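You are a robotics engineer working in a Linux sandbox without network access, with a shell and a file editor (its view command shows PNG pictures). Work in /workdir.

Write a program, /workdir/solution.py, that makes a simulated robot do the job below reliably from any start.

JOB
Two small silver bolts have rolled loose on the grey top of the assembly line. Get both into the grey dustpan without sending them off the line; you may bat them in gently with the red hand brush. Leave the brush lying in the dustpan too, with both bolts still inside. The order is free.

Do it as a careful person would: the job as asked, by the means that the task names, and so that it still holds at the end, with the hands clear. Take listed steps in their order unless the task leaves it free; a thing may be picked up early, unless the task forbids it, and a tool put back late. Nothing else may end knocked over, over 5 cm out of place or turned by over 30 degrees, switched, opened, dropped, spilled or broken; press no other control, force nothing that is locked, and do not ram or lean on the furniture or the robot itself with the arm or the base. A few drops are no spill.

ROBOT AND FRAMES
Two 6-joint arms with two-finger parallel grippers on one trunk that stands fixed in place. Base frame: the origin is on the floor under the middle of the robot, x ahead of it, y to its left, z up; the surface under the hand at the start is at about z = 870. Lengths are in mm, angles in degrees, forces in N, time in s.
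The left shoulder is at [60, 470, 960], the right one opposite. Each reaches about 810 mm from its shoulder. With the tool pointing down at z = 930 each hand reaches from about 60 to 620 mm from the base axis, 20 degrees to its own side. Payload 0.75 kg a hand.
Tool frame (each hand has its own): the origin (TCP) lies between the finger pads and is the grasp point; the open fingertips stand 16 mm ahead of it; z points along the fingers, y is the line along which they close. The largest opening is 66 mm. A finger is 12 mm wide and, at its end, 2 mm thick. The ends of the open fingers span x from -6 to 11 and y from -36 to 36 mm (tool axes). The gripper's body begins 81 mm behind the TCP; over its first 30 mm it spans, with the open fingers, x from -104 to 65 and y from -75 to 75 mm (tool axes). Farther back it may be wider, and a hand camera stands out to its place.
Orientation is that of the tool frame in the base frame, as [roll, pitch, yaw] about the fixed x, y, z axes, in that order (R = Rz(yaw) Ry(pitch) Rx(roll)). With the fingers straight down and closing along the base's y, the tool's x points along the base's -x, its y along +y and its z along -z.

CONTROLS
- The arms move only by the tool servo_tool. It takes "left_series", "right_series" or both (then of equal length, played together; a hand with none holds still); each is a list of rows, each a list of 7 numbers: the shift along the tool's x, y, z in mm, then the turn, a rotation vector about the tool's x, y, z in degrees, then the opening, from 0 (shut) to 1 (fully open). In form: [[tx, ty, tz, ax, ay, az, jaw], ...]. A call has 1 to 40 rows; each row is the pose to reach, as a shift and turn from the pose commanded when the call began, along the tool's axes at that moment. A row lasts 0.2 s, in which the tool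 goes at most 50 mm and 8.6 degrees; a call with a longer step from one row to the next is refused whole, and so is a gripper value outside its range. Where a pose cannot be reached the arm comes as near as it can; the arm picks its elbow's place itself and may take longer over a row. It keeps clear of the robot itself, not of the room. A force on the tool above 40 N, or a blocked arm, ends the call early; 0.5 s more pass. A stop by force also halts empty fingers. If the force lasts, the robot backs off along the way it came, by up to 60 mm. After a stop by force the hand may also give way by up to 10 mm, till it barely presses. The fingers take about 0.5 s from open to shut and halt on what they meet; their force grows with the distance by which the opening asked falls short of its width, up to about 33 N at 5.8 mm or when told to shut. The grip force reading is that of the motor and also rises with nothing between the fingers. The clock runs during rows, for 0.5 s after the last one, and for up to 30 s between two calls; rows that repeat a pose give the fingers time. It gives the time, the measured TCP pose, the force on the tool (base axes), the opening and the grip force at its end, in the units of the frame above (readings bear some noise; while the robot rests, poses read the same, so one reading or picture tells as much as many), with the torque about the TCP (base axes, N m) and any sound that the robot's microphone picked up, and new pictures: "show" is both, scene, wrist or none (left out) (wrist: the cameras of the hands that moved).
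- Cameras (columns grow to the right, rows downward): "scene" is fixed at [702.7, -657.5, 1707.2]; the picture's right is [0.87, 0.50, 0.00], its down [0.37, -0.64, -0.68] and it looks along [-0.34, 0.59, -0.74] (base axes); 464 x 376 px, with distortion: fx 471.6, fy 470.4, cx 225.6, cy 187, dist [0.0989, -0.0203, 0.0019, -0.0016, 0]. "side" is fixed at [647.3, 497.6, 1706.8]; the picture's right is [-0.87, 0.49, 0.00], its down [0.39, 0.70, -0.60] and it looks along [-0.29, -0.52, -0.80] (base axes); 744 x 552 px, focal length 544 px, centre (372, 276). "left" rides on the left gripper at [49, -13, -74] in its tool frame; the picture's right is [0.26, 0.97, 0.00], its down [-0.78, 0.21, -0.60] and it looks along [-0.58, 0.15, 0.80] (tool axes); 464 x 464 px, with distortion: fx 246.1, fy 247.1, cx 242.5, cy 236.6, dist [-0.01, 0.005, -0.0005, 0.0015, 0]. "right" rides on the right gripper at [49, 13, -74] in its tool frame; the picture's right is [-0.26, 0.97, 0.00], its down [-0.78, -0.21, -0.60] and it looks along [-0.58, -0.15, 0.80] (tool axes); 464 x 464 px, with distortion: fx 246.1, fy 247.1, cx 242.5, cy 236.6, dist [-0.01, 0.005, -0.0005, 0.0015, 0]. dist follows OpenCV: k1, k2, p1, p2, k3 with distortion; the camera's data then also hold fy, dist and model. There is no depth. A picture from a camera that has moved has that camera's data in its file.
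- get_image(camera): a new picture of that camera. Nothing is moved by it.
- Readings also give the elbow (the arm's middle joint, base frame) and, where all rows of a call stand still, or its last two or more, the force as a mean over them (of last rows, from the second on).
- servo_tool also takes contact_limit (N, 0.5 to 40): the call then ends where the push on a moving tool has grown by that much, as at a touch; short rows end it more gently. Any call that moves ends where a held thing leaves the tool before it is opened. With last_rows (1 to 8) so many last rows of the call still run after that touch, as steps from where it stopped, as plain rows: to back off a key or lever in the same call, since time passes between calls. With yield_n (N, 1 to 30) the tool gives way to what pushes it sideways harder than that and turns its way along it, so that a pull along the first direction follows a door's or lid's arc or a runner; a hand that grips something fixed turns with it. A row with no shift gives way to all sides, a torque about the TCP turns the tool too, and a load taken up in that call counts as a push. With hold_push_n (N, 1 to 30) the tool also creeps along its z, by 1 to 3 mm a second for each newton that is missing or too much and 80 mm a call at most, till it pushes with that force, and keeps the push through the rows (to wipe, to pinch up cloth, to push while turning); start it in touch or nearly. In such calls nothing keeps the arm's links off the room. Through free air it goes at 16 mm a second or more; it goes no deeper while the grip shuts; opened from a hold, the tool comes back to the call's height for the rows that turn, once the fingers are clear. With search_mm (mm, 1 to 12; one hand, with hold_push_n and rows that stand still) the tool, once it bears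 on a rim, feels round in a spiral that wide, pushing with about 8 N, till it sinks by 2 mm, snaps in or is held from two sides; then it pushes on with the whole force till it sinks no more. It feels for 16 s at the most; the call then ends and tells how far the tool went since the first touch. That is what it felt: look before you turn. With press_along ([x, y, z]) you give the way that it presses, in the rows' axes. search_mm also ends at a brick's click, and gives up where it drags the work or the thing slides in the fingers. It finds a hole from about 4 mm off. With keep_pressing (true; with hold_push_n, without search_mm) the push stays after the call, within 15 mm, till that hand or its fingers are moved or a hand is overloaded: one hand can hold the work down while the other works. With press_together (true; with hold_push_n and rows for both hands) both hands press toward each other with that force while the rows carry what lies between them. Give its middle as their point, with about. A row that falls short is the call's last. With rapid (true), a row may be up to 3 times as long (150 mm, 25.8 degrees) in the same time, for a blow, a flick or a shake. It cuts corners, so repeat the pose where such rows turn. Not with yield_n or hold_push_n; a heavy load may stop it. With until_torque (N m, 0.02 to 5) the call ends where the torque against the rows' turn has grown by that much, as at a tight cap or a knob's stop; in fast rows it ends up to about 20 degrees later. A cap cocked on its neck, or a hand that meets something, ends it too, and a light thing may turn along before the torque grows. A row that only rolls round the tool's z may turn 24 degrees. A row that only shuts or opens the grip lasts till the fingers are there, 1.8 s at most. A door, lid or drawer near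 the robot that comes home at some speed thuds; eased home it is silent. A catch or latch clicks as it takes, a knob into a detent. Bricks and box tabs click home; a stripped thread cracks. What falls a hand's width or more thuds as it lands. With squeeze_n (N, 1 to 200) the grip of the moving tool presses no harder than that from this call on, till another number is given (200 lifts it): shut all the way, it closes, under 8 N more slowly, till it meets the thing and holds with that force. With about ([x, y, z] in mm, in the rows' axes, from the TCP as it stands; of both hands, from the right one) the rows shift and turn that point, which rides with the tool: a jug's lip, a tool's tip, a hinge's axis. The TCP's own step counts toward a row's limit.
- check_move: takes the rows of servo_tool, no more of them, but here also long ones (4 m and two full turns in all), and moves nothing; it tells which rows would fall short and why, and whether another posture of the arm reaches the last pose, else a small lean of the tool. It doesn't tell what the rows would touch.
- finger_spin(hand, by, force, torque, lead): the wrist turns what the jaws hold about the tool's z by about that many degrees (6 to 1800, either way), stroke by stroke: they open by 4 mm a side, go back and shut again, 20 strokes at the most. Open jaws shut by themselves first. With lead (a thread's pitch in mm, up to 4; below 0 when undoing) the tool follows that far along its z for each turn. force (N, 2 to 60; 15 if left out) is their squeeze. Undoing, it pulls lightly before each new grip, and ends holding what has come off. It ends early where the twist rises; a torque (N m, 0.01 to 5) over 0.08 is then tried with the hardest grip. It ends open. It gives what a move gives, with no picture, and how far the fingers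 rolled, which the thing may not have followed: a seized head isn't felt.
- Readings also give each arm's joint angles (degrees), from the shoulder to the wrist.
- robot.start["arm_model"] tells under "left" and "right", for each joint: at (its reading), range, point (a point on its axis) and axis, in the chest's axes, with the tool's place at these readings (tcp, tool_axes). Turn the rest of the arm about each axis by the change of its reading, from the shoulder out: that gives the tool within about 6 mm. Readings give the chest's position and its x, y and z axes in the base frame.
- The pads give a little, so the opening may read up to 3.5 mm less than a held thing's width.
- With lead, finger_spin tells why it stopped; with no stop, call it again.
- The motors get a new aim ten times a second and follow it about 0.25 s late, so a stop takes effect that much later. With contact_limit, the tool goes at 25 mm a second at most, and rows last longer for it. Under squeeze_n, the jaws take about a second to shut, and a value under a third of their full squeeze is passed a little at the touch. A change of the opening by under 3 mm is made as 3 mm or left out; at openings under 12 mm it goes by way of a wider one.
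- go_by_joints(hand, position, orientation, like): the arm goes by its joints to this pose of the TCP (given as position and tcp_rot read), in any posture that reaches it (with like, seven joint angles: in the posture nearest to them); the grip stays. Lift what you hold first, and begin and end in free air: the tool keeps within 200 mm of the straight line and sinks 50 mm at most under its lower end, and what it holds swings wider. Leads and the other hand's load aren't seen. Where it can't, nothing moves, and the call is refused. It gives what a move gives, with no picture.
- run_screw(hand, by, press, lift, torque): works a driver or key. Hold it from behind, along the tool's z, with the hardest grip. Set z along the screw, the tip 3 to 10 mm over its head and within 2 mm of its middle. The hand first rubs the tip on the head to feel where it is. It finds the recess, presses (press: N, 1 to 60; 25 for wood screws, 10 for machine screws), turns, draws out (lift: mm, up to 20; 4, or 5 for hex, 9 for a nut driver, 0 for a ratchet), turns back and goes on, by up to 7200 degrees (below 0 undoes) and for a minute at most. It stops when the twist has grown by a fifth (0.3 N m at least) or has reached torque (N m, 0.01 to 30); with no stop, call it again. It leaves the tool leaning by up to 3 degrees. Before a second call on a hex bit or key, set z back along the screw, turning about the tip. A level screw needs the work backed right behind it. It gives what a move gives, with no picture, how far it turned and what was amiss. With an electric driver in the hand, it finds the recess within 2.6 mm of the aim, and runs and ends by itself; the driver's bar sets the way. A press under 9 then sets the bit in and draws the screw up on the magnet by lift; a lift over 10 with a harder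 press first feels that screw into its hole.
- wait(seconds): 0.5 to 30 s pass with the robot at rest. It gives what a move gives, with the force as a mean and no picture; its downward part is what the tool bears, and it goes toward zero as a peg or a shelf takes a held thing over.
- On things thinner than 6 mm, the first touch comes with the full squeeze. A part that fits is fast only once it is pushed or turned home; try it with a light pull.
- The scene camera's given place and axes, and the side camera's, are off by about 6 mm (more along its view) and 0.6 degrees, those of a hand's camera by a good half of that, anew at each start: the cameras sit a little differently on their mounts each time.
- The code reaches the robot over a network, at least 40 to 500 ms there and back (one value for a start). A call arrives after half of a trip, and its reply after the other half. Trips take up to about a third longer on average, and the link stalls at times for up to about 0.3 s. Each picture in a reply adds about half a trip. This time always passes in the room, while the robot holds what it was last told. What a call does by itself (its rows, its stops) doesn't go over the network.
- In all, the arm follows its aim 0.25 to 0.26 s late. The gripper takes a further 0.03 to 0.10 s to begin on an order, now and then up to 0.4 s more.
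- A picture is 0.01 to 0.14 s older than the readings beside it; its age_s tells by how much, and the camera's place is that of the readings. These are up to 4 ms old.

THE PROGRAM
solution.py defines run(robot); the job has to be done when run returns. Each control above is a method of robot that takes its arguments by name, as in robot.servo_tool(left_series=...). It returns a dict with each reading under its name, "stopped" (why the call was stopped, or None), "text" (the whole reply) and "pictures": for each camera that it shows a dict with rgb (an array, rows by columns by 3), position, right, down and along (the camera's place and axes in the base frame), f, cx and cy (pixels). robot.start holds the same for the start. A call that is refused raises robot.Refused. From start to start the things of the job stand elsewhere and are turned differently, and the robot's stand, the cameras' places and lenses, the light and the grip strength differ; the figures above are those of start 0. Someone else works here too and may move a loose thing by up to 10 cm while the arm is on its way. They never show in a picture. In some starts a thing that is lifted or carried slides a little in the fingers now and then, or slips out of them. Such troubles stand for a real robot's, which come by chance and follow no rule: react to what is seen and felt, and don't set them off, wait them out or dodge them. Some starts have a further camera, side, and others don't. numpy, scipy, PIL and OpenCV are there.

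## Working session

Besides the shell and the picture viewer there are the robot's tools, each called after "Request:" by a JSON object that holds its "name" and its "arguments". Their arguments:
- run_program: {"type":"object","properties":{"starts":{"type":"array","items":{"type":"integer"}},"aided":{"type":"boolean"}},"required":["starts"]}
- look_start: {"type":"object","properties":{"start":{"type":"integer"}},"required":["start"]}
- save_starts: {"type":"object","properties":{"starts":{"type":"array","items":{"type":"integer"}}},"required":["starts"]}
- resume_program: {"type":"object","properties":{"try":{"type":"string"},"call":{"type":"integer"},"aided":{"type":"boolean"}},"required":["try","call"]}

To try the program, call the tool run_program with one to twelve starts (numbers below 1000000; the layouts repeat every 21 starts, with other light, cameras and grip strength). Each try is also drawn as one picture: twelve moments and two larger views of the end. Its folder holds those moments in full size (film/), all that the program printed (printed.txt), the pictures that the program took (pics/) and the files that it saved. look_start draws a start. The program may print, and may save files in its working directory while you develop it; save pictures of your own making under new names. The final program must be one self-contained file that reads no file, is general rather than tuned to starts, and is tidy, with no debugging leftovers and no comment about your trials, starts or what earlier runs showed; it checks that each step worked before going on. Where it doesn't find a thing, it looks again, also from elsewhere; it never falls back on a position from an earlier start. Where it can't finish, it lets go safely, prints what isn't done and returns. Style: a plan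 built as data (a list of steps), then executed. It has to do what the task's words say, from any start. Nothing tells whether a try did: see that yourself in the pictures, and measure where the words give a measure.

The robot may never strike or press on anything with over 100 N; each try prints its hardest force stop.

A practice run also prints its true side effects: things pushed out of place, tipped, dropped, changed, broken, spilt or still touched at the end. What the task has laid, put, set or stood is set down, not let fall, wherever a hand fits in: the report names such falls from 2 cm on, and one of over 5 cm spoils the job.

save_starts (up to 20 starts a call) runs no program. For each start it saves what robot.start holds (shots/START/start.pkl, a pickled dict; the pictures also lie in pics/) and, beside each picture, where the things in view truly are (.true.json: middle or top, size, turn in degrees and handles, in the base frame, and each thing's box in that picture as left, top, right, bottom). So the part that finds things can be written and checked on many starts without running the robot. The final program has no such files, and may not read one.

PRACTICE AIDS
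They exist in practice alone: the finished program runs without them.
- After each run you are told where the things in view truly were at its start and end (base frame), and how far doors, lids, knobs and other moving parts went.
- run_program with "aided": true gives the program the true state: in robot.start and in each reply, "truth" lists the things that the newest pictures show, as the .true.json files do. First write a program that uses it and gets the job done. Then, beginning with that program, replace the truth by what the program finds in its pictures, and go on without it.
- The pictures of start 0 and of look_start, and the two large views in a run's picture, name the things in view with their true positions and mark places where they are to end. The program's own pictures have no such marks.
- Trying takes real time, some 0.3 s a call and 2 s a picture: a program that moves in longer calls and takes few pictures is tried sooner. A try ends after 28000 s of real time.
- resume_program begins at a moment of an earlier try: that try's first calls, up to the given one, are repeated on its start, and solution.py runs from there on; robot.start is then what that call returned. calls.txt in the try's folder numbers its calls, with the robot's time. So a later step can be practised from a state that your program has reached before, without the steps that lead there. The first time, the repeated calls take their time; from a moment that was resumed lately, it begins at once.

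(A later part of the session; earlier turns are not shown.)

```bash
cd /workdir; awk '/SETBACK the held/{n++} n>=2' runs/036_start431/dev.txt | grep "TRUTH h\|plan_carry\|let_go\|SETBACK\|study\|look #\|grip r 0" | sed 's/study shown.*known/known/; s/edges [0-9]* [0-9]*//' | cut -c1-150 | head -50
```

```text
[138 298] __init__ SETBACK the held thing left the tool
[141 301] grip r 0 -> 0.0 z 126.9 F 4
[146 307] TRUTH hand brush [ 661. -224.  888.] -154
[146 307] look #25 right recover lean 14
[146 307] known 2+0  brush (682,-265,18 y-152 up0.00)
[148 310] look #26 right sight_brush lean 18
[148 310] known 2+0  brush (683,-260,25 y-152 up-0.45)
[148 310] plan_carry cost inf 
[148 310] plan_carry cost inf 
[148 310] __init__ SETBACK the brush cannot be brought to the pan
[153 316] look #27 right sight_brush lean 18
[153 316] known 2+0  brush (683,-261,29 y-152 up-0.41)
[153 316] plan_carry cost 230 [ 692. -191.   23.] lean 35 roll 0 open 54 q [24. 54. 43.  4. 47. -7.] u -41 place (595,-72,47 y-131 up0.00) in pan (71,
[153 316] plan_carry cost 195 [ 692. -191.   23.] lean 35 roll 0 open 54 q [24. 54. 43.  4. 47. -7.] u -41 place (524,-420,18 y-150 up0.00) in pan (68
[153 316] plan_carry cost 184 [ 527. -345.   20.] lean 20 roll 0 open 54 q [ 17.  44.  57.  -4.  98. -13.] u -40 place (499,-105,47 y61 up0.00) in pan
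[155 323] look #28 right approach_brush lean 35
[161 335] grip r 0 -> 21.6 z 21.1 F 21
[178 369] let_go [ 532. -351.   32.] lean 39 roll 24 open 54 q [  2.  21. 102.  49.  47. -53.]
[180 373] TRUTH hand brush [ 499. -378.  888.] -155
[180 373] look #29 right sight_brush lean 2
[180 373] known 2+0  brush (518,-415,28 y-152 up-0.42)
[180 373] plan_carry cost 203 [ 527. -345.   20.] lean 30 roll 0 open 54 q [ 18.  54.  40.  -5. 114. -11.] u -40 place (496,-117,47 y61 up0.00) in pan
[180 373] plan_carry cost 99 [ 527. -345.   20.] lean 30 roll 0 open 54 q [ 18.  54.  40.  -5. 114. -11.] u -40 place (496,-450,18 y150 up0.00) in pan
[180 373] plan_carry cost 187 [ 562. -415.   20.] lean 20 roll 0 open 54 q [ 3. 48. 49. 11. 99. 33.] u -40 place (499,-105,47 y61 up0.00) in pan (-17,
[184 384] look #30 right approach_brush lean 26
[192 399] grip r 0 -> 21.6 z 18.3 F 9
[200 426] TRUTH hand brush [ 540. -115. 1047.] 55
[200 426] look #31 left watch_pan lean 32
[213 448] let_go [ 531. -164.   70.] lean 31 roll 25 open 54 q [ 37.  26.  82. -15.  44. 155.]
[216 459] TRUTH hand brush [ 652. -162.  888.] 95
[216 459] look #32 right inspect_pan lean 14
[216 459] known 2+0  brush (615,-164,18 y95 up0.00)
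[218 463] look #33 right sight_brush lean 22
[218 463] known 2+0  brush (611,-171,18 y96 up0.00)
[218 463] plan_carry cost 179 [ 678. -201.   34.] lean 36 roll -20 open 54 q [ 16.  60.  29.  29.  67. -91.] u -36 place (499,-116,47 y61 up0.00) in p
[218 463] plan_carry cost 122 [ 679. -204.   35.] lean 41 roll 30 open 54 q [17. 51. 47. 32. 51. 79.] u -40 place (625,-251,18 y60 up0.00) in pan (132
[218 463] plan_carry cost 132 [ 662. -314.   23.] lean 24 roll 0 open 54 q [  9.  49.  48.  20.  68. -56.] u -36 place (501,-104,47 y61 up0.00) in pan
[220 473] look #34 right approach_brush lean 41
[227 485] grip r 0 -> 0.0 z 45.7 F 25
[227 485] __init__ SETBACK the fingers missed the brush
[236 502] TRUTH hand brush [ 661. -160.  888.] 94
[236 502] look #35 right recover lean 22
[236 502] known 2+0  brush (620,-167,18 y95 up0.00)
[238 504] look #36 right sight_brush lean 22
[238 504] known 2+0  brush (620,-168,18 y95 up0.00)
[238 504] plan_carry cost 212 [ 688. -202.   35.] lean 41 roll 30 open 54 q [17. 54. 41. 30. 53. 81.] u -40 place (499,-116,47 y61 up0.00) in pan (-17
[238 504] plan_carry cost 141 [ 688. -202.   35.] lean 41 roll 30 open 54 q [17. 54. 41. 30. 53. 81.] u -40 place (595,-311,18 y60 up0.00) in pan (114
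[238 504] plan_carry cost 147 [ 632. -374.   23.] lean 16 roll 0 open 54 q [  5.  43.  58.  14.  69. -59.] u -36 place (499,-116,47 y61 up0.00) in pan
[240 514] look #37 right approach_brush lean 41
[246 525] grip r 0 -> 0.0 z 45.5 F 10
```

```bash
cd /workdir; ls; cat build.sh; wc -l src/*.py
```

```text
brushset.pkl
build.sh
dev.txt
e1.py
e2.py
e3.py
e4.py
e5.py
e50.py
e51.py
e52.py
e53.py
e54.py
e55.py
e6.py
e60.py
e61.py
e62.py
e63.py
e64.py
e7.py
e70.py
e71.py
e72.py
e73.py
e74.py
e75.py
ed.py
ends.py
fit0.py
fit1.py
lib.py
mont.py
o0.txt
o1.txt
o2.txt
obs0.pkl
pics
ref0.pkl
ref1.pkl
runs
sc300.pkl
shots
show.py
sol_dev010.py
sol_dev016.py
solution.py
src
src_016
src_019
src_021
src_022
src_028
src_034
start0
summ.py
t1.py
t10.py
t11.py
t12.py
t13.py
t14.py
t15.py
t16.py
t17.py
t18.py
t19.py
t2.py
t20.py
t21.py
t22.py
t23.py
t24.py
t25.py
t26.py
t27.py
t28.py
t29.py
t3.py
t30.py
t31.py
t4.py
t40.py
t41.py
t42.py
t43.py
t44.py
t5.py
t50.py
t51.py
t52.py
t53.py
t54.py
t6.py
t60.py
t61.py
t62.py
t63.py
t64.py
t65.py
t66.py
t67.py
t7.py
t70.py
t71.py
t72.py
t73.py
t74.py
t75.py
t8.py
t9.py
unused.py
util.py
v
#!/bin/bash
cd /workdir; cat src/[a-n]_*.py > solution.py
[ "$1" = dev ] && cat src/z_dev.py >> solution.py
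python3 -c "exec(open('solution.py').read())" && wc -l solution.py
   106 src/a_geom.py
    83 src/b_shapes.py
   123 src/c_view.py
   144 src/d_pan.py
   123 src/e_things.py
   294 src/f_arm.py
   144 src/g_scene.py
   218 src/h_plans.py
   498 src/i_job.py
    24 src/x1.py
    27 src/x2.py
    23 src/x3.py
     6 src/x4.py
    21 src/x5.py
     7 src/x6.py
    24 src/x7.py
    24 src/x8.py
    21 src/x9.py
    48 src/xbase.py
    98 src/z_dev.py
  2056 total
```

```bash
cd /workdir; cat src/i_job.py
```

```text
# ----------------------------------------------------------------- the job

# Ways to look at a spot: the side to come from, the hand's spin, its least lean and its distance.
PAN_VIEWS = ((0, 0, 6, 240), (25, 80, 15, 210), (-25, -80, 15, 210), (0, 0, 30, 190))
MORE_PAN_VIEWS = ((15, 40, 25, 220), (-15, -40, 25, 220), (30, -20, 15, 260), (-30, 20, 15, 260))
WATCHES = ((0, 0, 32, 410), (20, 0, 26, 380), (-20, 0, 26, 380))
BRUSH_VIEWS = ((0, 0, 2, 270), (0, 60, 2, 270), (0, -60, 2, 270), (0, 0, 10, 300))
# Where to look for the pan: ahead, toward the arm's own side, and the hand's spin.
PAN_SPOTS = ((540, 0, 0), (620, -40, 0), (560, 0, 70), (560, 0, -70), (470, -60, 0), (560, 200, 0), (600, -130, 35))
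# Where to look across the line for other things: toward the arm's own side, and the hand's spin.
SEARCH_ROWS = ((250, 0), (130, 70), (480, 0), (330, -70))


class Job:
    def __init__(self, robot):
        self.left, self.right = self.arms = Arm(robot, "left"), Arm(robot, "right")
        self.scene = Scene()
        self.pan_spots = itertools.cycle(PAN_SPOTS)
        self.pan_lost = True        # the pan is to be looked for afresh
        self.brush_planned = False
        self.brush_place = None     # where the brush is to lie, in the pan's frame
        self.picked = 0             # how many times a bolt has been picked up
        self.line_is_bare = False   # a whole search has shown no loose bolt

    def other(self, arm):
        return self.left if arm is self.right else self.right

    def nearest_arm(self, pose):
        return min(self.arms, key=lambda arm: np.linalg.norm(pose[:2, 3] - arm.shoulder[:2]))

    def holder_of(self, parts):
        return next((arm for arm in self.arms if arm.holds(parts)), None)

    # -------------------------------------------------------------- moving

    def hand_points(self, arm):
        points = hand_dots(arm.sign, round(max(arm.opening, arm.width) / 2) * 2)[0]
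        if not arm.load:
            return points
        load = BRUSH_DOTS if arm.holds(BRUSH_PARTS) else BOLT_PARTS[0]
        droops = {share * arm.load.droop for share in (0, 1, 2)}
        return np.vstack([points] + [carry(turn("y", droop) @ arm.load.held, load) for droop in droops])

    def lifted(self, arm, pose, level):
        """The pose, raised till the hand and its load are that far over the top."""
        points, result, height = self.hand_points(arm), pose, 0.0
        for _ in range(4):
            lack = TOP + level - carry(result, points)[:, 2].min()
            if lack < 1:
                break
            height += lack
            result = arm.raised(pose, height)
        return result

    def travel(self, arm, goal):
        """Up, across and down to the goal, by the lowest way that is clear."""
        room, points = Room(self.scene), self.hand_points(arm)
        for margin, level in itertools.product((14, 3), (45, 70, 85, 100, 125, 160, 200)):
            stops = [self.lifted(arm, pose, level) for pose in (arm.pose, goal)]
            way = np.linspace(*(arm.joints_for(stop) for stop in stops), 40)
            if all(room.clears(carry(arm.pose_at(joints), points), margin) for joints in way):
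                break
        other = self.other(arm)
        way = np.vstack([np.linspace(arm.joints, way[0], 4), way[::3], np.linspace(way[-1], arm.joints_for(goal), 4)])
        if min(arm.gap(joints, other) for joints in way) < min(20, arm.gap(arm.joints, other) - 1):
            if other.load or alike(other.pose, self.home(other), 30):
                raise Setback("the arms are in each other's way")
            self.park(other)
        previous = arm.pose
        for stop in stops + [goal]:
            if abs(change_of(invert(previous) @ stop)).max() > 8:
                arm.move(stop, 0.7 if arm.load else 1.0)
                previous = stop

    def touch_down(self, arm, pose, pace=1.0):
        """Lower the hand till it, or its load, bears on what lies under it; tell whether it does."""
        arm.move(shift(z=-2) @ pose, pace, touching=True)
        for depth in (6, 10, 14, 18):
            before = arm.pose[2, 3]
            arm.move(shift(z=-depth) @ pose, touching=True)
            if before - arm.pose[2, 3] < 2.0:
                arm.ease()
                if arm.pose[2, 3] > before + 3:
                    arm.move(shift(z=before - 3 - pose[2, 3]) @ pose, touching=True)
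                return True
        return False

    def lower_brush(self, arm, pose):
        """Lower the brush till it stands; if it meets the pan's wall, once more nearer to the middle. Give the pose."""
        self.touch_down(arm, shift(z=2) @ pose, 0.7)
        head = carry(pose @ arm.load.held, (65, 0, 0))
        if arm.pose[2, 3] > pose[2, 3] + 18 and self.scene.in_pan(head):
            inward = (self.scene.pan[:3, 3] - head)[:2]
            pose = shift(*(20 * inward / max(np.linalg.norm(inward), 20))) @ pose
            arm.move(shift(z=arm.pose[2, 3] + 15 - pose[2, 3]) @ pose, 0.7, touching=True)
            self.touch_down(arm, shift(z=2) @ pose, 0.7)
        return pose

    def let_go(self, arm, release):
        """Lower the load to its place, open the fingers in two stages and lift them clear."""
        self.travel(arm, self.lifted(arm, arm.raised(release.pose, 30), 15))
        arm.settle(arm.raised(release.pose, 16), 3.0, 0.7)
        if arm.width < LEAST_GRIP:
            raise Setback("the load slipped out of the fingers")
        if arm.holds(BRUSH_PARTS):
            self.scene.brush = self.lower_brush(arm, release.pose) @ arm.load.held
        else:
            arm.move(release.pose, touching=True)
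            self.scene.bolts.append(on_top(*carry(release.pose, BOLT_GRIP)[:2], yaw_of(release.pose @ arm.load.held)))
        arm.load = None
        arm.grip(min(arm.width + 7, release.opening))
        arm.grip(release.opening)
        arm.move(arm.backed(arm.pose, 30), 0.7, touching=True)
        arm.move(self.lifted(arm, arm.pose, 100))

    def put_back(self, arm):
        """Set the load down where it was taken."""
        self.let_go(arm, arm.load.grasp)

    def stand_aside(self, arm):
        """Make way for the other arm, watching the pan if it is known."""
        if arm.calibrated:
            self.travel(arm, self.viewpoint(arm, self.scene.pan[:3, 3], WATCHES[0]))
        else:
            self.park(arm)

    def home(self, arm):
        return shift(290, -450 * arm.sign, 1140) @ hand_turn(0)

    def park(self, arm):
        self.travel(arm, self.home(arm))

    def use(self, arm):
        """Give the line to this arm, with both hands empty."""
        for holder in self.arms:
            if holder.load:
                self.put_back(holder)
        self.stand_aside(self.other(arm))
        if not arm.calibrated:
            self.calibrate(arm)

    def recover(self):
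        """After a setback: lift the hands clear, and look for what is not in the fingers that were to hold it."""
        for arm in self.arms:
            with contextlib.suppress(Setback):
                spot, shut = arm.pose[:3, 3], arm.opening == 0
                if arm.load:
                    arm.grip(0)
                    arm.load = arm.load if arm.width > LEAST_GRIP else None
                if shut and not arm.load:
                    arm.grip(min(arm.width + 16, OPEN))
                if not arm.load:
                    arm.move(self.lifted(arm, arm.pose, 110), 0.7, touching=True)
                arm.align()
                if shut and not arm.load:
                    self.observe(self.look_at(arm, spot, PAN_VIEWS[0]))

    # ------------------------------------------------------------- looking

    def viewpoint(self, arm, point, way):
        """A pose that points the fingers at a spot of the top, as steeply as is easy to reach."""
        side, spin, least_lean, distance = way
        options = []
        for lean, share, back in itertools.product(range(least_lean, 61, 4), (1, 0.5, 0), (0, 50, 100)):
            pose = (shift(point[0], point[1], TOP) @ hand_turn(arm.bearing(point) + share * side, lean)
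                    @ turn("z", spin) @ shift(0.3 * (distance + back) - 27, 0, -distance - back))
            strain = 2 * max(EASY_ELBOW - arm.joints_for(pose)[2], 0)
            options += [(lean + 20 * (1 - share) + back / 10 + strain, pose)] if arm.reaches(pose) else []
        room, points = Room(self.scene), hand_dots(arm.sign, OPEN)[0]
        other = self.other(arm)

        def hindrance(pose):
            blocked = other.load and arm.gap(arm.joints_for(pose), other) < 30
            return 0 if room.clears(carry(pose, points), 25) and not blocked else np.inf

        pose = cheapest(options, hindrance)[1]
        if pose is None:
            raise Setback(f"the {arm.side} hand has no way to look there")
        return pose

    def look_at(self, arm, point, way):
        arm.opening = OPEN
        self.travel(arm, self.viewpoint(arm, point, way))
        return arm.look()

    def over(self, arm, pose, level):
        """A place above the pose from which the hand's camera sees where the fingers are to go."""
        poses = shift(*(-70 * pose[:2, 2])) @ pose, pose
        return self.lifted(arm, max(poses, key=lambda each: min(arm.joints_for(each)[2], EASY_ELBOW)), level)

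    def discover_pan(self, arm):
        for x, y, spin in itertools.islice(self.pan_spots, 5):
            sighting = find_pan(self.look_at(arm, (x, -arm.sign * y), (0, spin, 2, 260)))
            if sighting:
                return sighting.pose
        raise Setback("the dustpan was not found")

    def survey_pan(self, arm, rough):
        """Measure the arm's offsets from views of the pan till enough agree; give the pan and those views."""
        views, records = [], []
        for count, way in enumerate(PAN_VIEWS + MORE_PAN_VIEWS):
            views.append(self.look_at(arm, carry(rough, (20, 0, 0)), way))
            sighting = find_pan(views[-1], rough)
            if sighting:
                if not alike(sighting.pose, rough, 55):
                    rough, records = sighting.pose, []
                records.append((views[-1], sighting))
            least, tolerance = (4, 1.7) if count < 6 else (3, 3.0)
            if len(records) >= least:
                arm.measure_mount(views)
                pan, misfits = arm.measure_offsets(records, rough)
                if misfits.max() < tolerance:
                    return pan, [view for view, _ in records]
                del records[misfits.argmax()]
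                arm.forget_offsets()
        self.pan_lost = True
        raise Setback(f"the {arm.side} hand's views of the dustpan do not agree")

    def calibrate(self, arm):
        """Measure the arm's offsets, and bring it into line with the other arm by where both see the pan."""
        scene, arm.base = self.scene, np.eye(4)
        arm.forget_offsets()
        pan, views = self.survey_pan(arm, self.discover_pan(arm) if self.pan_lost else scene.pan)
        if scene.pan is None:
            scene.pan = pan
        else:
            self.watch_pan(arm)
            arm.base = scene.pan @ invert(pan)
        arm.calibrated, self.pan_lost = True, False
        for view in views:
            self.observe(arm.place_view(view))

    def observe(self, view):
        """Bring the scene up to date with a picture of an empty hand."""
        scene, brush = self.scene, find_brush(view)
        if scene.brush is not None and brush_share(view, scene.brush) > 0.5 and brush_match(view, scene.brush) < 0.15:
            scene.brush = None
        if brush is not None and (scene.brush is None or brush_share(view, brush) > 0.7):
            scene.brush = brush
        scene.study(view)

    def watch_pan(self, arm):
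        """Have the other hand see whether the pan under this one is still in its place; give that view."""
        scene, watcher = self.scene, self.other(arm)
        for way in WATCHES:
            view = self.look_at(watcher, scene.pan[:3, 3], way)
            view = view.without(finger_parts(arm.width) + body_parts(arm.sign), arm.pose)
            sighting = find_pan(view.without(arm.load.parts, arm.pose @ arm.load.held) if arm.load else view, scene.pan)
            if sighting:
                if not alike(sighting.pose, scene.pan, 16):
                    scene.move_pan(sighting.pose)
                view.pose = scene.pan @ invert(sighting.pose) @ view.pose
                return view
        raise Setback("the dustpan was not found again")

    def inspect_pan(self, arm, satisfied):
        """Look into the pan from one side after another, till it shows what is hoped for."""
        scene, seen = self.scene, False
        for way in PAN_VIEWS:
            view = self.look_at(arm, carry(scene.pan, (10, 0, 0)), way)
            brush = find_brush(view)
            sighting = find_pan(view if brush is None else view.without(BRUSH_PARTS, brush), scene.pan)
            if sighting:
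                seen = True
                scene.move_pan(sighting.pose)
                self.observe(view)
                if satisfied():
                    break
        if not seen:
            raise Setback("the dustpan was not found again")

    def search(self, found, arms):
        """Look along the line, then again from other sides, till something is found."""
        scene = self.scene
        for (y, spin), arm, share in itertools.product(SEARCH_ROWS, arms, (0.5, 0.84, 0.2)):
            if found():
                return
            self.use(arm)
            point = scene.near + share * (scene.far - scene.near), -arm.sign * y
            self.observe(self.look_at(arm, point, (-arm.bearing(point), spin, 2, 220)))

    # ----------------------------------------------------------- the bolts

    def follow_bolt(self, view, bolt):
        self.observe(view)
        near = [other for other in self.scene.loose_bolts() if apart(other, bolt) < 40]
        if not near:
            raise Setback("the bolt is no longer where it was seen")
        return min(near, key=lambda other: apart(other, bolt))

    def take_bolt(self):
        scene = self.scene
        bolt = min(scene.loose_bolts(), key=lambda bolt: plan_bolt_grasp(scene, self.nearest_arm(bolt), bolt)[0])
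        arm = self.nearest_arm(bolt)
        self.use(arm)
        bolt = self.follow_bolt(self.look_at(arm, bolt[:3, 3], (0, 0, 10, 140)), bolt)
        shown, grasp = scene.shown, plan_bolt_grasp(scene, arm, bolt)[1]
        if grasp:
            self.travel(arm, self.over(arm, grasp.pose, 70))
            bolt = self.follow_bolt(arm.look(), bolt)
            grasp = plan_bolt_grasp(scene, arm, bolt)[1]
        if all(apart(bolt, other) > 22 for other in shown + scene.shown):
            scene.forget(bolt)
            raise Setback("a close look does not show the bolt")
        if not grasp:
            raise Setback("the fingers cannot get at the bolt")
        arm.opening = grasp.opening
        self.travel(arm, arm.raised(grasp.pose, 35))
        arm.settle(arm.raised(grasp.pose, 14), 2.0)
        if not self.touch_down(arm, grasp.pose):
            raise Setback("the fingers found no ground")
        arm.grip(0)
        scene.forget(bolt)
        if not LEAST_GRIP < arm.width < 38:
            arm.shunned.append(grasp.pose)
            raise Setback("the fingers missed the bolt")
        arm.load = Load(BOLT_PARTS, invert(grasp.pose) @ bolt, grasp, bolt)
        self.picked += 1
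        return arm

    def bolt_release(self, arm):
        place = None if self.brush_place is None else self.scene.pan @ self.brush_place
        release = plan_bolt_release(self.scene, arm, place)[1]
        if not release:
            self.put_back(arm)
            raise Setback("no place for the bolt is within reach")
        return release

    def stow_bolt(self, count):
        """Bring the bolts in the pan up to this count."""
        scene, arm = self.scene, self.holder_of(BOLT_PARTS)
        if not arm:
            self.search(lambda: scene.loose_bolts() or self.bolts_stowed(count), self.arms)
            self.line_is_bare = not scene.loose_bolts()
            if self.bolts_stowed(count):
                return
            if self.line_is_bare:
                raise Setback("no loose bolt was found")
            arm = self.take_bolt()
        release, pan = self.bolt_release(arm), scene.pan
        self.travel(arm, arm.raised(release.pose, 45))
        self.watch_pan(arm)
        if scene.pan is not pan:
            release = self.bolt_release(arm)
        self.let_go(arm, release)
        self.inspect_pan(arm, lambda: scene.shows_stowed(count))

    def bolts_stowed(self, count):
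        """Whether so many bolts lie in the pan, and it is known how they got there or that none is left."""
        return (self.scene.pan is not None and len(self.scene.stowed_bolts()) >= count
                and (self.picked >= count or self.line_is_bare))

    # ----------------------------------------------------------- the brush

    def sight_brush(self):
        """Find the brush, and see all of it with the arm that is to take it."""
        scene = self.scene
        for way in BRUSH_VIEWS:
            self.search(lambda: scene.brush is not None, self.arms[::-1])
            if scene.brush is None:
                break
            arm = self.nearest_arm(scene.brush)
            self.use(arm)
            view = self.look_at(arm, carry(scene.brush, (0, 0, BRUSH_AXIS)), way)
            self.observe(view)
            brush = scene.brush
            if brush is not None and brush_share(view, brush) > 0.7 and brush_match(view, brush) > 0.75:
                return arm
        raise Setback("the brush was not found")

    def reserve_brush_place(self):
        """Look over the near part of the line, where the brush may have to be set down, and plan the brush's way."""
        self.use(self.right)
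        self.observe(self.look_at(self.right, (self.scene.far - 340, -280), (0, 0, 2, 300)))
        place = plan_brush(self.scene, self.sight_brush()).place
        self.brush_place = None if place is None else invert(self.scene.pan) @ place
        self.brush_planned = True

    def brush_plan(self, arm):
        plan = plan_brush(self.scene, arm)
        if not plan.grasp:
            raise Setback("the brush cannot be brought to the pan")
        return plan

    def approach_brush(self, arm):
        """Plan the brush's way and correct that by a close look; plan anew where little reach is to spare."""
        scene, plan = self.scene, self.brush_plan(arm)
        self.travel(arm, self.over(arm, plan.grasp.pose, 110))
        view = arm.look()
        seen = fit_brush(view, scene.brush, (4, 4, 0, 0, 0, 1.5))[1]
        if brush_match(view, seen) < 0.7 or apart(seen, scene.brush) > 15:
            self.observe(view)
            raise Setback("the brush is no longer where it was seen")
        pose, scene.brush = seen @ invert(scene.brush) @ plan.grasp.pose, seen
        if arm.joints_for(pose)[2] < JOINTS_LOW[2] + 6:
            return self.brush_plan(arm)
        return plan._replace(grasp=plan.grasp._replace(pose=pose))

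    def take_brush(self, arm, grasp):
        scene, seen, arm.opening = self.scene, self.scene.brush, grasp.opening
        self.travel(arm, arm.backed(grasp.pose, 50))
        arm.settle(arm.backed(grasp.pose, 28), 3.0)
        arm.move(grasp.pose)
        if abs(arm.pose - grasp.pose)[:3, 3].max() > 4:
            arm.move(grasp.pose)
        arm.grip(0)
        if not 15 < arm.width < 45:
            arm.shunned.append(grasp.pose)
            raise Setback("the fingers missed the brush")
        hand, held, scene.brush = arm.pose, gripped(arm.pose, seen), None
        arm.load = Load(BRUSH_PARTS, held, grasp._replace(pose=hand), hand @ held, likely_droop(hand, seen))
        arm.move(self.lifted(arm, hand, 25), 0.7)

    def check_hold(self, arm, view):
        """Take over from the other hand's view how far the brush has drooped or slid, where that is plain."""
        hand, load = arm.pose, arm.load
        fits = [fit_brush(view, hand @ turn("y", droop) @ load.held, (5, 4, 4, 0, 4, 0), hand)
                for droop in (0, -15, 15, -40, 40)]
        seen = invert(hand) @ max(fits, key=lambda fit: fit[0])[1]
        if brush_match(view, hand @ seen) > 0.6:
            droop, slide = change_of(seen @ invert(load.held))[4], (invert(load.held) - invert(seen))[0, 3]
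            held = turn("y", droop * (abs(droop) > 3)) @ load.held @ shift(slide * (abs(slide) > 9))
            arm.load = load._replace(held=held, droop=0.0)

    def brush_release(self, arm):
        """The hand's pose at which to let go. The floor is to take back the head's droop, or some of the handle's."""
        room, load = Room(self.scene), arm.load
        droop = load.droop + change_of(load.held @ invert(load.origin) @ load.grasp.pose)[4]
        by_handle = invert(load.held)[0, 3] < 0
        held = turn("y", load.droop - (droop if by_handle else np.clip(droop, -10, 10))) @ load.held
        places = brush_places(self.scene, room, rest_of(load.origin))
        release = plan_brush_release(room, arm, places, held, load.grasp.opening)[1]
        if not release:
            arm.shunned.append(load.grasp.pose)
            self.put_back(arm)
            raise Setback("no place for the brush is within reach")
        return release

    def stow_brush(self):
        """Lay the brush in the pan, or else where it can be taken with a hold that reaches the pan."""
        scene, arm = self.scene, self.holder_of(BRUSH_PARTS)
        if not arm:
            arm = self.sight_brush()
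            if scene.brush_stowed():
                return
            grasp, stage, _ = self.approach_brush(arm)
            self.take_brush(arm, grasp)
            if stage is not None:
                self.let_go(arm, grasp._replace(pose=stage @ invert(arm.load.held)))
                return
        self.travel(arm, self.lifted(arm, self.brush_release(arm).pose, 45))
        self.check_hold(arm, self.watch_pan(arm))
        self.let_go(arm, self.brush_release(arm))
        expected = scene.brush
        self.inspect_pan(arm, lambda: scene.brush is not expected)


# ---------------------------------------------------------------- the plan

Step = namedtuple("Step", "name action done")
TRIES = 8


def make_plan(job):
    return [
        Step("find the dustpan with the right hand", lambda: job.use(job.right), lambda: job.right.calibrated),
        Step("choose the brush's place in it", job.reserve_brush_place, lambda: job.brush_planned),
        Step("find the dustpan with the left hand", lambda: job.use(job.left), lambda: job.left.calibrated),
        Step("put one bolt in the dustpan", lambda: job.stow_bolt(1), lambda: job.bolts_stowed(1)),
        Step("put the other bolt in the dustpan", lambda: job.stow_bolt(2), lambda: job.bolts_stowed(2)),
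        Step("lay the brush in the dustpan", job.stow_brush, job.scene.brush_stowed),
    ]


def run(robot):
    job = Job(robot)
    plan = make_plan(job)
    tries = dict.fromkeys(plan, 0)
    job.recover()
    while True:
        step = next((step for step in plan if not step.done() and tries[step] < TRIES), None)
        if step is None:
            break
        tries[step] += 1
        try:
            step.action()
        except Setback as setback:
            print(f"Setback in '{step.name}': {setback}")
            job.recover()
    for arm in job.arms:
        with contextlib.suppress(Setback):
            if arm.load:
                job.put_back(arm)
            job.park(arm)
    undone = [step.name for step in plan if not step.done()]
    print("Not done: " + "; ".join(undone) if undone else "Both bolts and the brush lie in the dustpan.")
```

```bash
cd /workdir; cat src/a_geom.py src/b_shapes.py src/c_view.py
```

```text
"""Put the two loose bolts, then the hand brush, into the dustpan.

Each arm first measures its own joint offsets by looking at the dustpan. The
left hand picks the bolts up and sets them on the pan's floor; the right hand
lays the brush beside them. Lengths are in mm, angles in degrees, and poses are
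4 x 4 matrices in the base frame.
"""
import contextlib
import copy
import functools
import itertools
from collections import namedtuple

import cv2
import numpy as np
from scipy import ndimage
from scipy.optimize import least_squares, minimize
from scipy.spatial.transform import Rotation

TOP = 870.0     # height of the line's top
OPEN = 66.0     # widest opening of a gripper


class Setback(Exception):
    """A step did not work; it may be tried again after a new look."""


# ---------------------------------------------------------------- geometry

def shift(x=0.0, y=0.0, z=0.0):
    pose = np.eye(4)
    pose[:3, 3] = x, y, z
    return pose


def turn(axis, angle):
    i, j = {"x": (1, 2), "y": (2, 0), "z": (0, 1)}[axis]
    c, s = np.cos(np.radians(angle)), np.sin(np.radians(angle))
    pose = np.eye(4)
    pose[i, i], pose[i, j], pose[j, i], pose[j, j] = c, -s, s, c
    return pose


def nudge(change):
    """The pose made of a shift and a rotation vector."""
    pose = shift(*change[:3])
    pose[:3, :3] = cv2.Rodrigues(np.radians(np.asarray(change[3:], float)))[0]
    return pose


def change_of(pose):
    """The shift and the rotation vector of a pose."""
    return np.r_[pose[:3, 3], Rotation.from_matrix(pose[:3, :3]).as_rotvec(degrees=True)]


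def invert(pose):
    result = np.eye(4)
    result[:3, :3] = pose[:3, :3].T
    result[:3, 3] = -pose[:3, 3] @ pose[:3, :3]
    return result


def carry(pose, points):
    return np.asarray(points, float) @ pose[:3, :3].T + pose[:3, 3]


def on_top(x, y, yaw):
    return shift(x, y, TOP) @ turn("z", yaw)


def yaw_of(pose):
    return np.degrees(np.arctan2(pose[1, 0], pose[0, 0]))


def apart(first, second):
    """The level distance between two poses."""
    return np.linalg.norm(first[:2, 3] - second[:2, 3])


def alike(first, second, distance):
    """Whether two poses on the top agree to that distance, at their origins and 200 mm from them."""
    return apart(first, second) < distance and np.radians(abs(wrap(yaw_of(first) - yaw_of(second)))) < distance / 200


def wrap(angle, period=360.0):
    return (angle + period / 2) % period - period / 2


def hand_turn(heading, lean=0.0, roll=0.0):
    """Fingers down, closing across the heading, their tips leaning toward it."""
    return turn("z", heading) @ turn("x", roll) @ turn("y", 180.0 - lean)


def box(xs, ys, zs):
    return np.array(list(itertools.product(xs, ys, zs)), float)


def ring(x, y_radius, z_radius, z, corners=10):
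    angle = np.arange(corners) * 2 * np.pi / corners
    return np.c_[np.full(corners, x), y_radius * np.cos(angle), z + z_radius * np.sin(angle)]


def loft(*sections):
    """The convex parts between cross-sections that follow one another."""
    return [np.vstack(pair) for pair in zip(sections, sections[1:])]



# ------------------------------------------------------------------ shapes
# A shape is a list of convex parts, each given by its corners.

# The dustpan's frame: origin under the middle of its floor, x toward the lip.
PAN_BACK, PAN_LIP, PAN_FRONT, PAN_SIDE = -84.0, 84.0, 129.7, 120.3
PAN_FLOOR, PAN_RIM = 3.0, 49.5
PAN_WALL_X, PAN_WALL_Z = (PAN_BACK, -32.0, 118.0), (PAN_RIM, PAN_RIM, 4.5)
PAN_BASE = box((PAN_BACK, PAN_FRONT), (-PAN_SIDE, PAN_SIDE), (PAN_FLOOR,))
PAN_WALLS = (
    loft(ring(PAN_BACK, 12, 12, 43), ring(-150, 12, 12, 48), ring(-213, 11, 11, 53))
    + [box((PAN_BACK - 2, PAN_BACK + 1), (-PAN_SIDE, PAN_SIDE), (0, PAN_RIM)),
       box((PAN_BACK, PAN_BACK + 15), (-PAN_SIDE, PAN_SIDE), (PAN_RIM - 3, PAN_RIM))]
    + [part for side in (-1, 1) for part in loft(*(
        box((x,), (side * 118, side * 122), (0, np.interp(x, PAN_WALL_X, PAN_WALL_Z)))
        for x in (PAN_BACK, -32, -2, 28, 58, 88, 118, PAN_FRONT)))])


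def pan_edges():
    """Points along the dustpan's edges, the edges' directions, and which edges bound the dark lip."""
    lines = [((PAN_FRONT, -PAN_SIDE, 1), (PAN_FRONT, PAN_SIDE, 1)),
             ((PAN_LIP, 117, 5), (PAN_LIP, -117, 5)),
             ((PAN_BACK, -PAN_SIDE, PAN_FLOOR), (PAN_BACK, PAN_SIDE, PAN_FLOOR))]
    for y in (-PAN_SIDE, PAN_SIDE):
        rim = [(x, y, z) for x, z in zip(PAN_WALL_X, PAN_WALL_Z)]
        foot = (PAN_BACK, y, PAN_FLOOR)
        lines += [(rim[0], rim[1]), (rim[1], rim[2]), (rim[0], (PAN_BACK, y / 6, PAN_RIM)),
                  (foot, rim[0]), (foot, (PAN_LIP, y, PAN_FLOOR))]
    points, directions, on_lip = [], [], []
    for index, (start, end) in enumerate(np.array(lines, float)):
        length = np.linalg.norm(end - start)
        count = int(length / 13)
        points += [start + (end - start) * (k + 0.5) / count for k in range(count)]
        directions += [(end - start) / length] * count
        on_lip += [index < 2] * count
    return np.array(points), np.array(directions), np.array(on_lip)


PAN_EDGE_POINTS, PAN_EDGE_DIRECTIONS, PAN_EDGE_ON_LIP = pan_edges()

# The brush's frame: origin under its middle, x toward the head, bristles down.
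BRUSH_HEAD = loft(*(box((x,), (-y, y), (51, 61)) for x, y in ((-17, 17), (25, 17), (67, 17), (109, 17), (142, 12))))
BRUSH_HANDLE = loft(*(ring(x, radius, radius, 61.7 - x / 21) for x, radius in
                      ((5, 12), (-30, 12), (-65, 11.5), (-100, 11), (-132, 11), (-142, 4))))
BRUSH_RED = BRUSH_HEAD + BRUSH_HANDLE
BRISTLE_LENGTH = 50.0
BRISTLES = loft(*(box((x,), (-18, 18), (0, BRISTLE_LENGTH)) for x in (-10, 39, 88, 138)))
BRUSH_PARTS = BRUSH_RED + BRISTLES
BRUSH_AXIS = 58.0       # height of the line through head and handle
BRUSH_BALANCE = 35.0    # where it balances along its length
BRUSH_RESTS = [shift(z=height) @ turn("x", roll) @ shift(z=-BRUSH_AXIS)     # upright, on a side, on its back
               for roll, height in ((0, BRUSH_AXIS), (90, 18), (-90, 18), (180, 11))]

# A bolt's frame: origin under its middle, x along it.
BOLT_PARTS = [box((-16, 16), (-6, 6), (0, 12))]

# The hand, in the tool's frame.
FINGERTIP = box((-1.3, 7.7), (0,), (16,))
PALM = box((-35, 35), (-75, 75), (-111, -81))


def finger_parts(opening):
    half = opening / 2
    return [np.vstack([box((-1.3, 7.7), (side * half, side * (half + 2.6)), (16,)),
                       box((-23, 22), (side * (half + 4.5), side * (half + 34)), (-55,))])
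            for side in (-1, 1)]


def body_parts(sign):
    """Palm, finger rail, wrist, the bracket on the palm and the camera; the sign is the camera's side."""
    across = 2 * sign, 28 * sign
    return [PALM, box((-25, 25), (-67, 67), (-81, -55)), box((-35, 35), (-35, 35), (-235, -111)),
            box((-104, -35), (-25, 25), (-125, -70)),
            np.vstack([box((40, 66), across, (-95, -82)), box((60, 66), across, (-68,))])]


def dots(parts, step=7.0):
    """Points spread over the parts' edges and diagonals."""
    points = np.vstack([np.linspace(a, b, int(np.linalg.norm(b - a) / step) + 2)
                        for part in parts for a, b in itertools.combinations(part, 2)])
    corners = np.vstack(parts)
    return np.vstack([corners, points[np.unique(np.round(points / step), axis=0, return_index=True)[1]]])

# ---------------------------------------------------------------- pictures

class View:
    """A picture, its colour channels and the pose of its camera."""

    def __init__(self, picture):
        self.pose = shift(*picture["position"])
        axes = np.column_stack([picture[name] for name in ("right", "down", "along")])
        self.pose[:3, :3] = Rotation.from_matrix(axes).as_matrix()
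        self.focal = np.array([picture["f"], picture.get("fy", picture["f"])])
        self.centre = np.array([picture["cx"], picture["cy"]]) - 0.5
        self.lens = np.asarray(picture.get("dist", np.zeros(5)), float)
        colour = np.log(cv2.GaussianBlur(picture["rgb"].astype(np.float32), (0, 0), 0.7) + 10)
        self.grey = colour.mean(2)
        self.green = colour[..., 1] - (colour[..., 0] + colour[..., 2]) / 2
        self.red = colour[..., 0] - colour[..., 1]
        self.red -= np.median(self.red)
        yellow = colour[..., 1] - colour[..., 2]
        self.straw = cv2.GaussianBlur(np.minimum(yellow - np.median(yellow), 2 * self.red + 0.1), (0, 0), 1.2)
        self.clear = np.ones(self.grey.shape, bool)     # not hidden by the fingers
        self.joints = self.camera = None                # the arm's readings, and the camera's pose on the tool
        self.pivot = self.pose[:3, 3]                   # the point that the pose errs about
        self.doubt = np.array([2.0, 0.1, 0.1])          # likely error in height and in tilt

    def project(self, points):
        """Pixels of the points, and whether each lies in front of the camera."""
        local = (points - self.pose[:3, 3]) @ self.pose[:3, :3]
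        x, y = (local[:, :2] / np.maximum(local[:, 2:], 5.0)).T
        k1, k2, p1, p2, k3 = self.lens
        r = np.minimum(x * x + y * y, 2.0)
        gain = 1 + r * (k1 + r * (k2 + r * k3))
        bound = np.clip([x, y], -1.5, 1.5)
        skew = 2 * (p2 * bound[0] + p1 * bound[1])
        flat = np.stack([x * gain + bound[0] * skew + p2 * r, y * gain + bound[1] * skew + p1 * r], 1)
        return flat * self.focal + self.centre, local[:, 2] > 12

    def ground(self, pixels, height=0.0):
        """Where the pixels' rays come down to that height over the top."""
        matrix = np.array([[self.focal[0], 0, self.centre[0]], [0, self.focal[1], self.centre[1]], [0, 0, 1]])
        flat = cv2.undistortPoints(np.asarray(pixels, float).reshape(-1, 1, 2), matrix, self.lens)[:, 0]
        rays = np.c_[flat, np.ones(len(flat))] @ self.pose[:3, :3].T
        eye = self.pose[:3, 3]
        return eye + rays * (TOP + height - eye[2]) / np.minimum(rays[:, 2:], -1e-3)

    def sample(self, image, points):
        """The image's values at the points, and whether each point shows."""
        pixels, ahead = self.project(points.reshape(-1, 3))
        where = pixels[:, ::-1].T
        values = ndimage.map_coordinates(image.astype(np.float32), where, order=1, mode="nearest")
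        shows = ahead & (ndimage.map_coordinates(self.clear.astype(np.uint8), where, order=0) > 0)
        return values.reshape(points.shape[:-1]), shows.reshape(points.shape[:-1])

    def steep(self, points):
        """Whether the camera looks down on each point, rather than along the top."""
        rays = self.pose[:3, 3] - points
        return rays[..., 2] > 0.42 * np.linalg.norm(rays, axis=-1)

    def scale(self, point):
        """Pixels to a millimetre at the point."""
        return self.focal[0] / max((point - self.pose[:3, 3]) @ self.pose[:3, 2], 20.0)

    def outlines(self, parts, pose):
        pixels, ahead = self.project(carry(pose, np.vstack(parts)))
        ends = np.cumsum([len(part) for part in parts])
        return [cv2.convexHull(pixels[end - len(part):end].astype(np.float32))[:, 0]
                for part, end in zip(parts, ends) if ahead[end - len(part):end].mean() > 0.7]

    def silhouette(self, parts, pose, grow=0):
        mask = np.zeros(self.grey.shape, np.uint8)
        for outline in self.outlines(parts, pose):
            cv2.fillConvexPoly(mask, np.round(outline * 16).astype(np.int32), 1, shift=4)
        return cv2.dilate(mask, np.ones((2 * grow + 1,) * 2, np.uint8)) > 0

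    def cover(self, layers, pose):
        """The evidence under a shape, to fractions of pixels. Each (parts, evidence) layer hides those before it."""
        outlines = [(index, outline) for index, (parts, _) in enumerate(layers)
                    for outline in self.outlines(parts, pose)]
        if not outlines:
            return 0.0
        corners = np.vstack([outline for _, outline in outlines])
        low = np.clip(np.floor(corners.min(0)), 0, self.grey.shape[::-1]).astype(int)
        high = np.clip(np.ceil(corners.max(0)) + 1, 0, self.grey.shape[::-1]).astype(int)
        width, height = high - low
        if min(width, height) < 1:
            return 0.0
        fine = int(np.clip(300 / np.sqrt(width * height), 1, 8))
        masks = np.zeros((len(layers), height * fine, width * fine), np.uint8)
        for index, outline in outlines:
            corners = np.round(((outline - low + 0.5) * fine - 0.5) * 16).astype(np.int32)
            for under in range(index + 1):
                cv2.fillConvexPoly(masks[under], corners, 255 * (under == index), shift=4)
        window = np.s_[low[1]:high[1], low[0]:high[0]]
        return sum(float((evidence[window] * cv2.resize(mask, (width, height), interpolation=cv2.INTER_AREA)).sum())
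                   for mask, (_, evidence) in zip(masks, layers)) / 255

    def without(self, parts, pose):
        """This view, blind where a shape stands in the way."""
        view = copy.copy(self)
        view.clear = self.clear & ~self.silhouette(parts, pose, 6)
        return view

    def erring(self, error):
        """How the world seems to move if the camera's height and tilt are off by the error."""
        return shift(*self.pivot) @ nudge([0, 0, error[0], error[1], error[2], 0]) @ shift(*-self.pivot)


def climb(score, steps, rounds=2):
    """The values near zero at which the score is greatest, and that score."""
    steps = np.asarray(steps, float)
    best = np.zeros(len(steps))
    for size in 0.5 ** np.arange(rounds):
        result = minimize(lambda x: -score(x * steps), best, method="Nelder-Mead", options=dict(
            initial_simplex=np.vstack([best, best + size * np.eye(len(steps))]), xatol=0.03, fatol=np.inf))
        best = result.x
    return best * steps, -result.fun


def top_grid(step):
    """Points over the part of the top that the arms can work on."""
    x, y = np.meshgrid(np.arange(150, 1000, step), np.arange(-750, 750, step), indexing="ij")
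    return np.stack([x, y, np.full(x.shape, TOP)], -1).astype(float)
```

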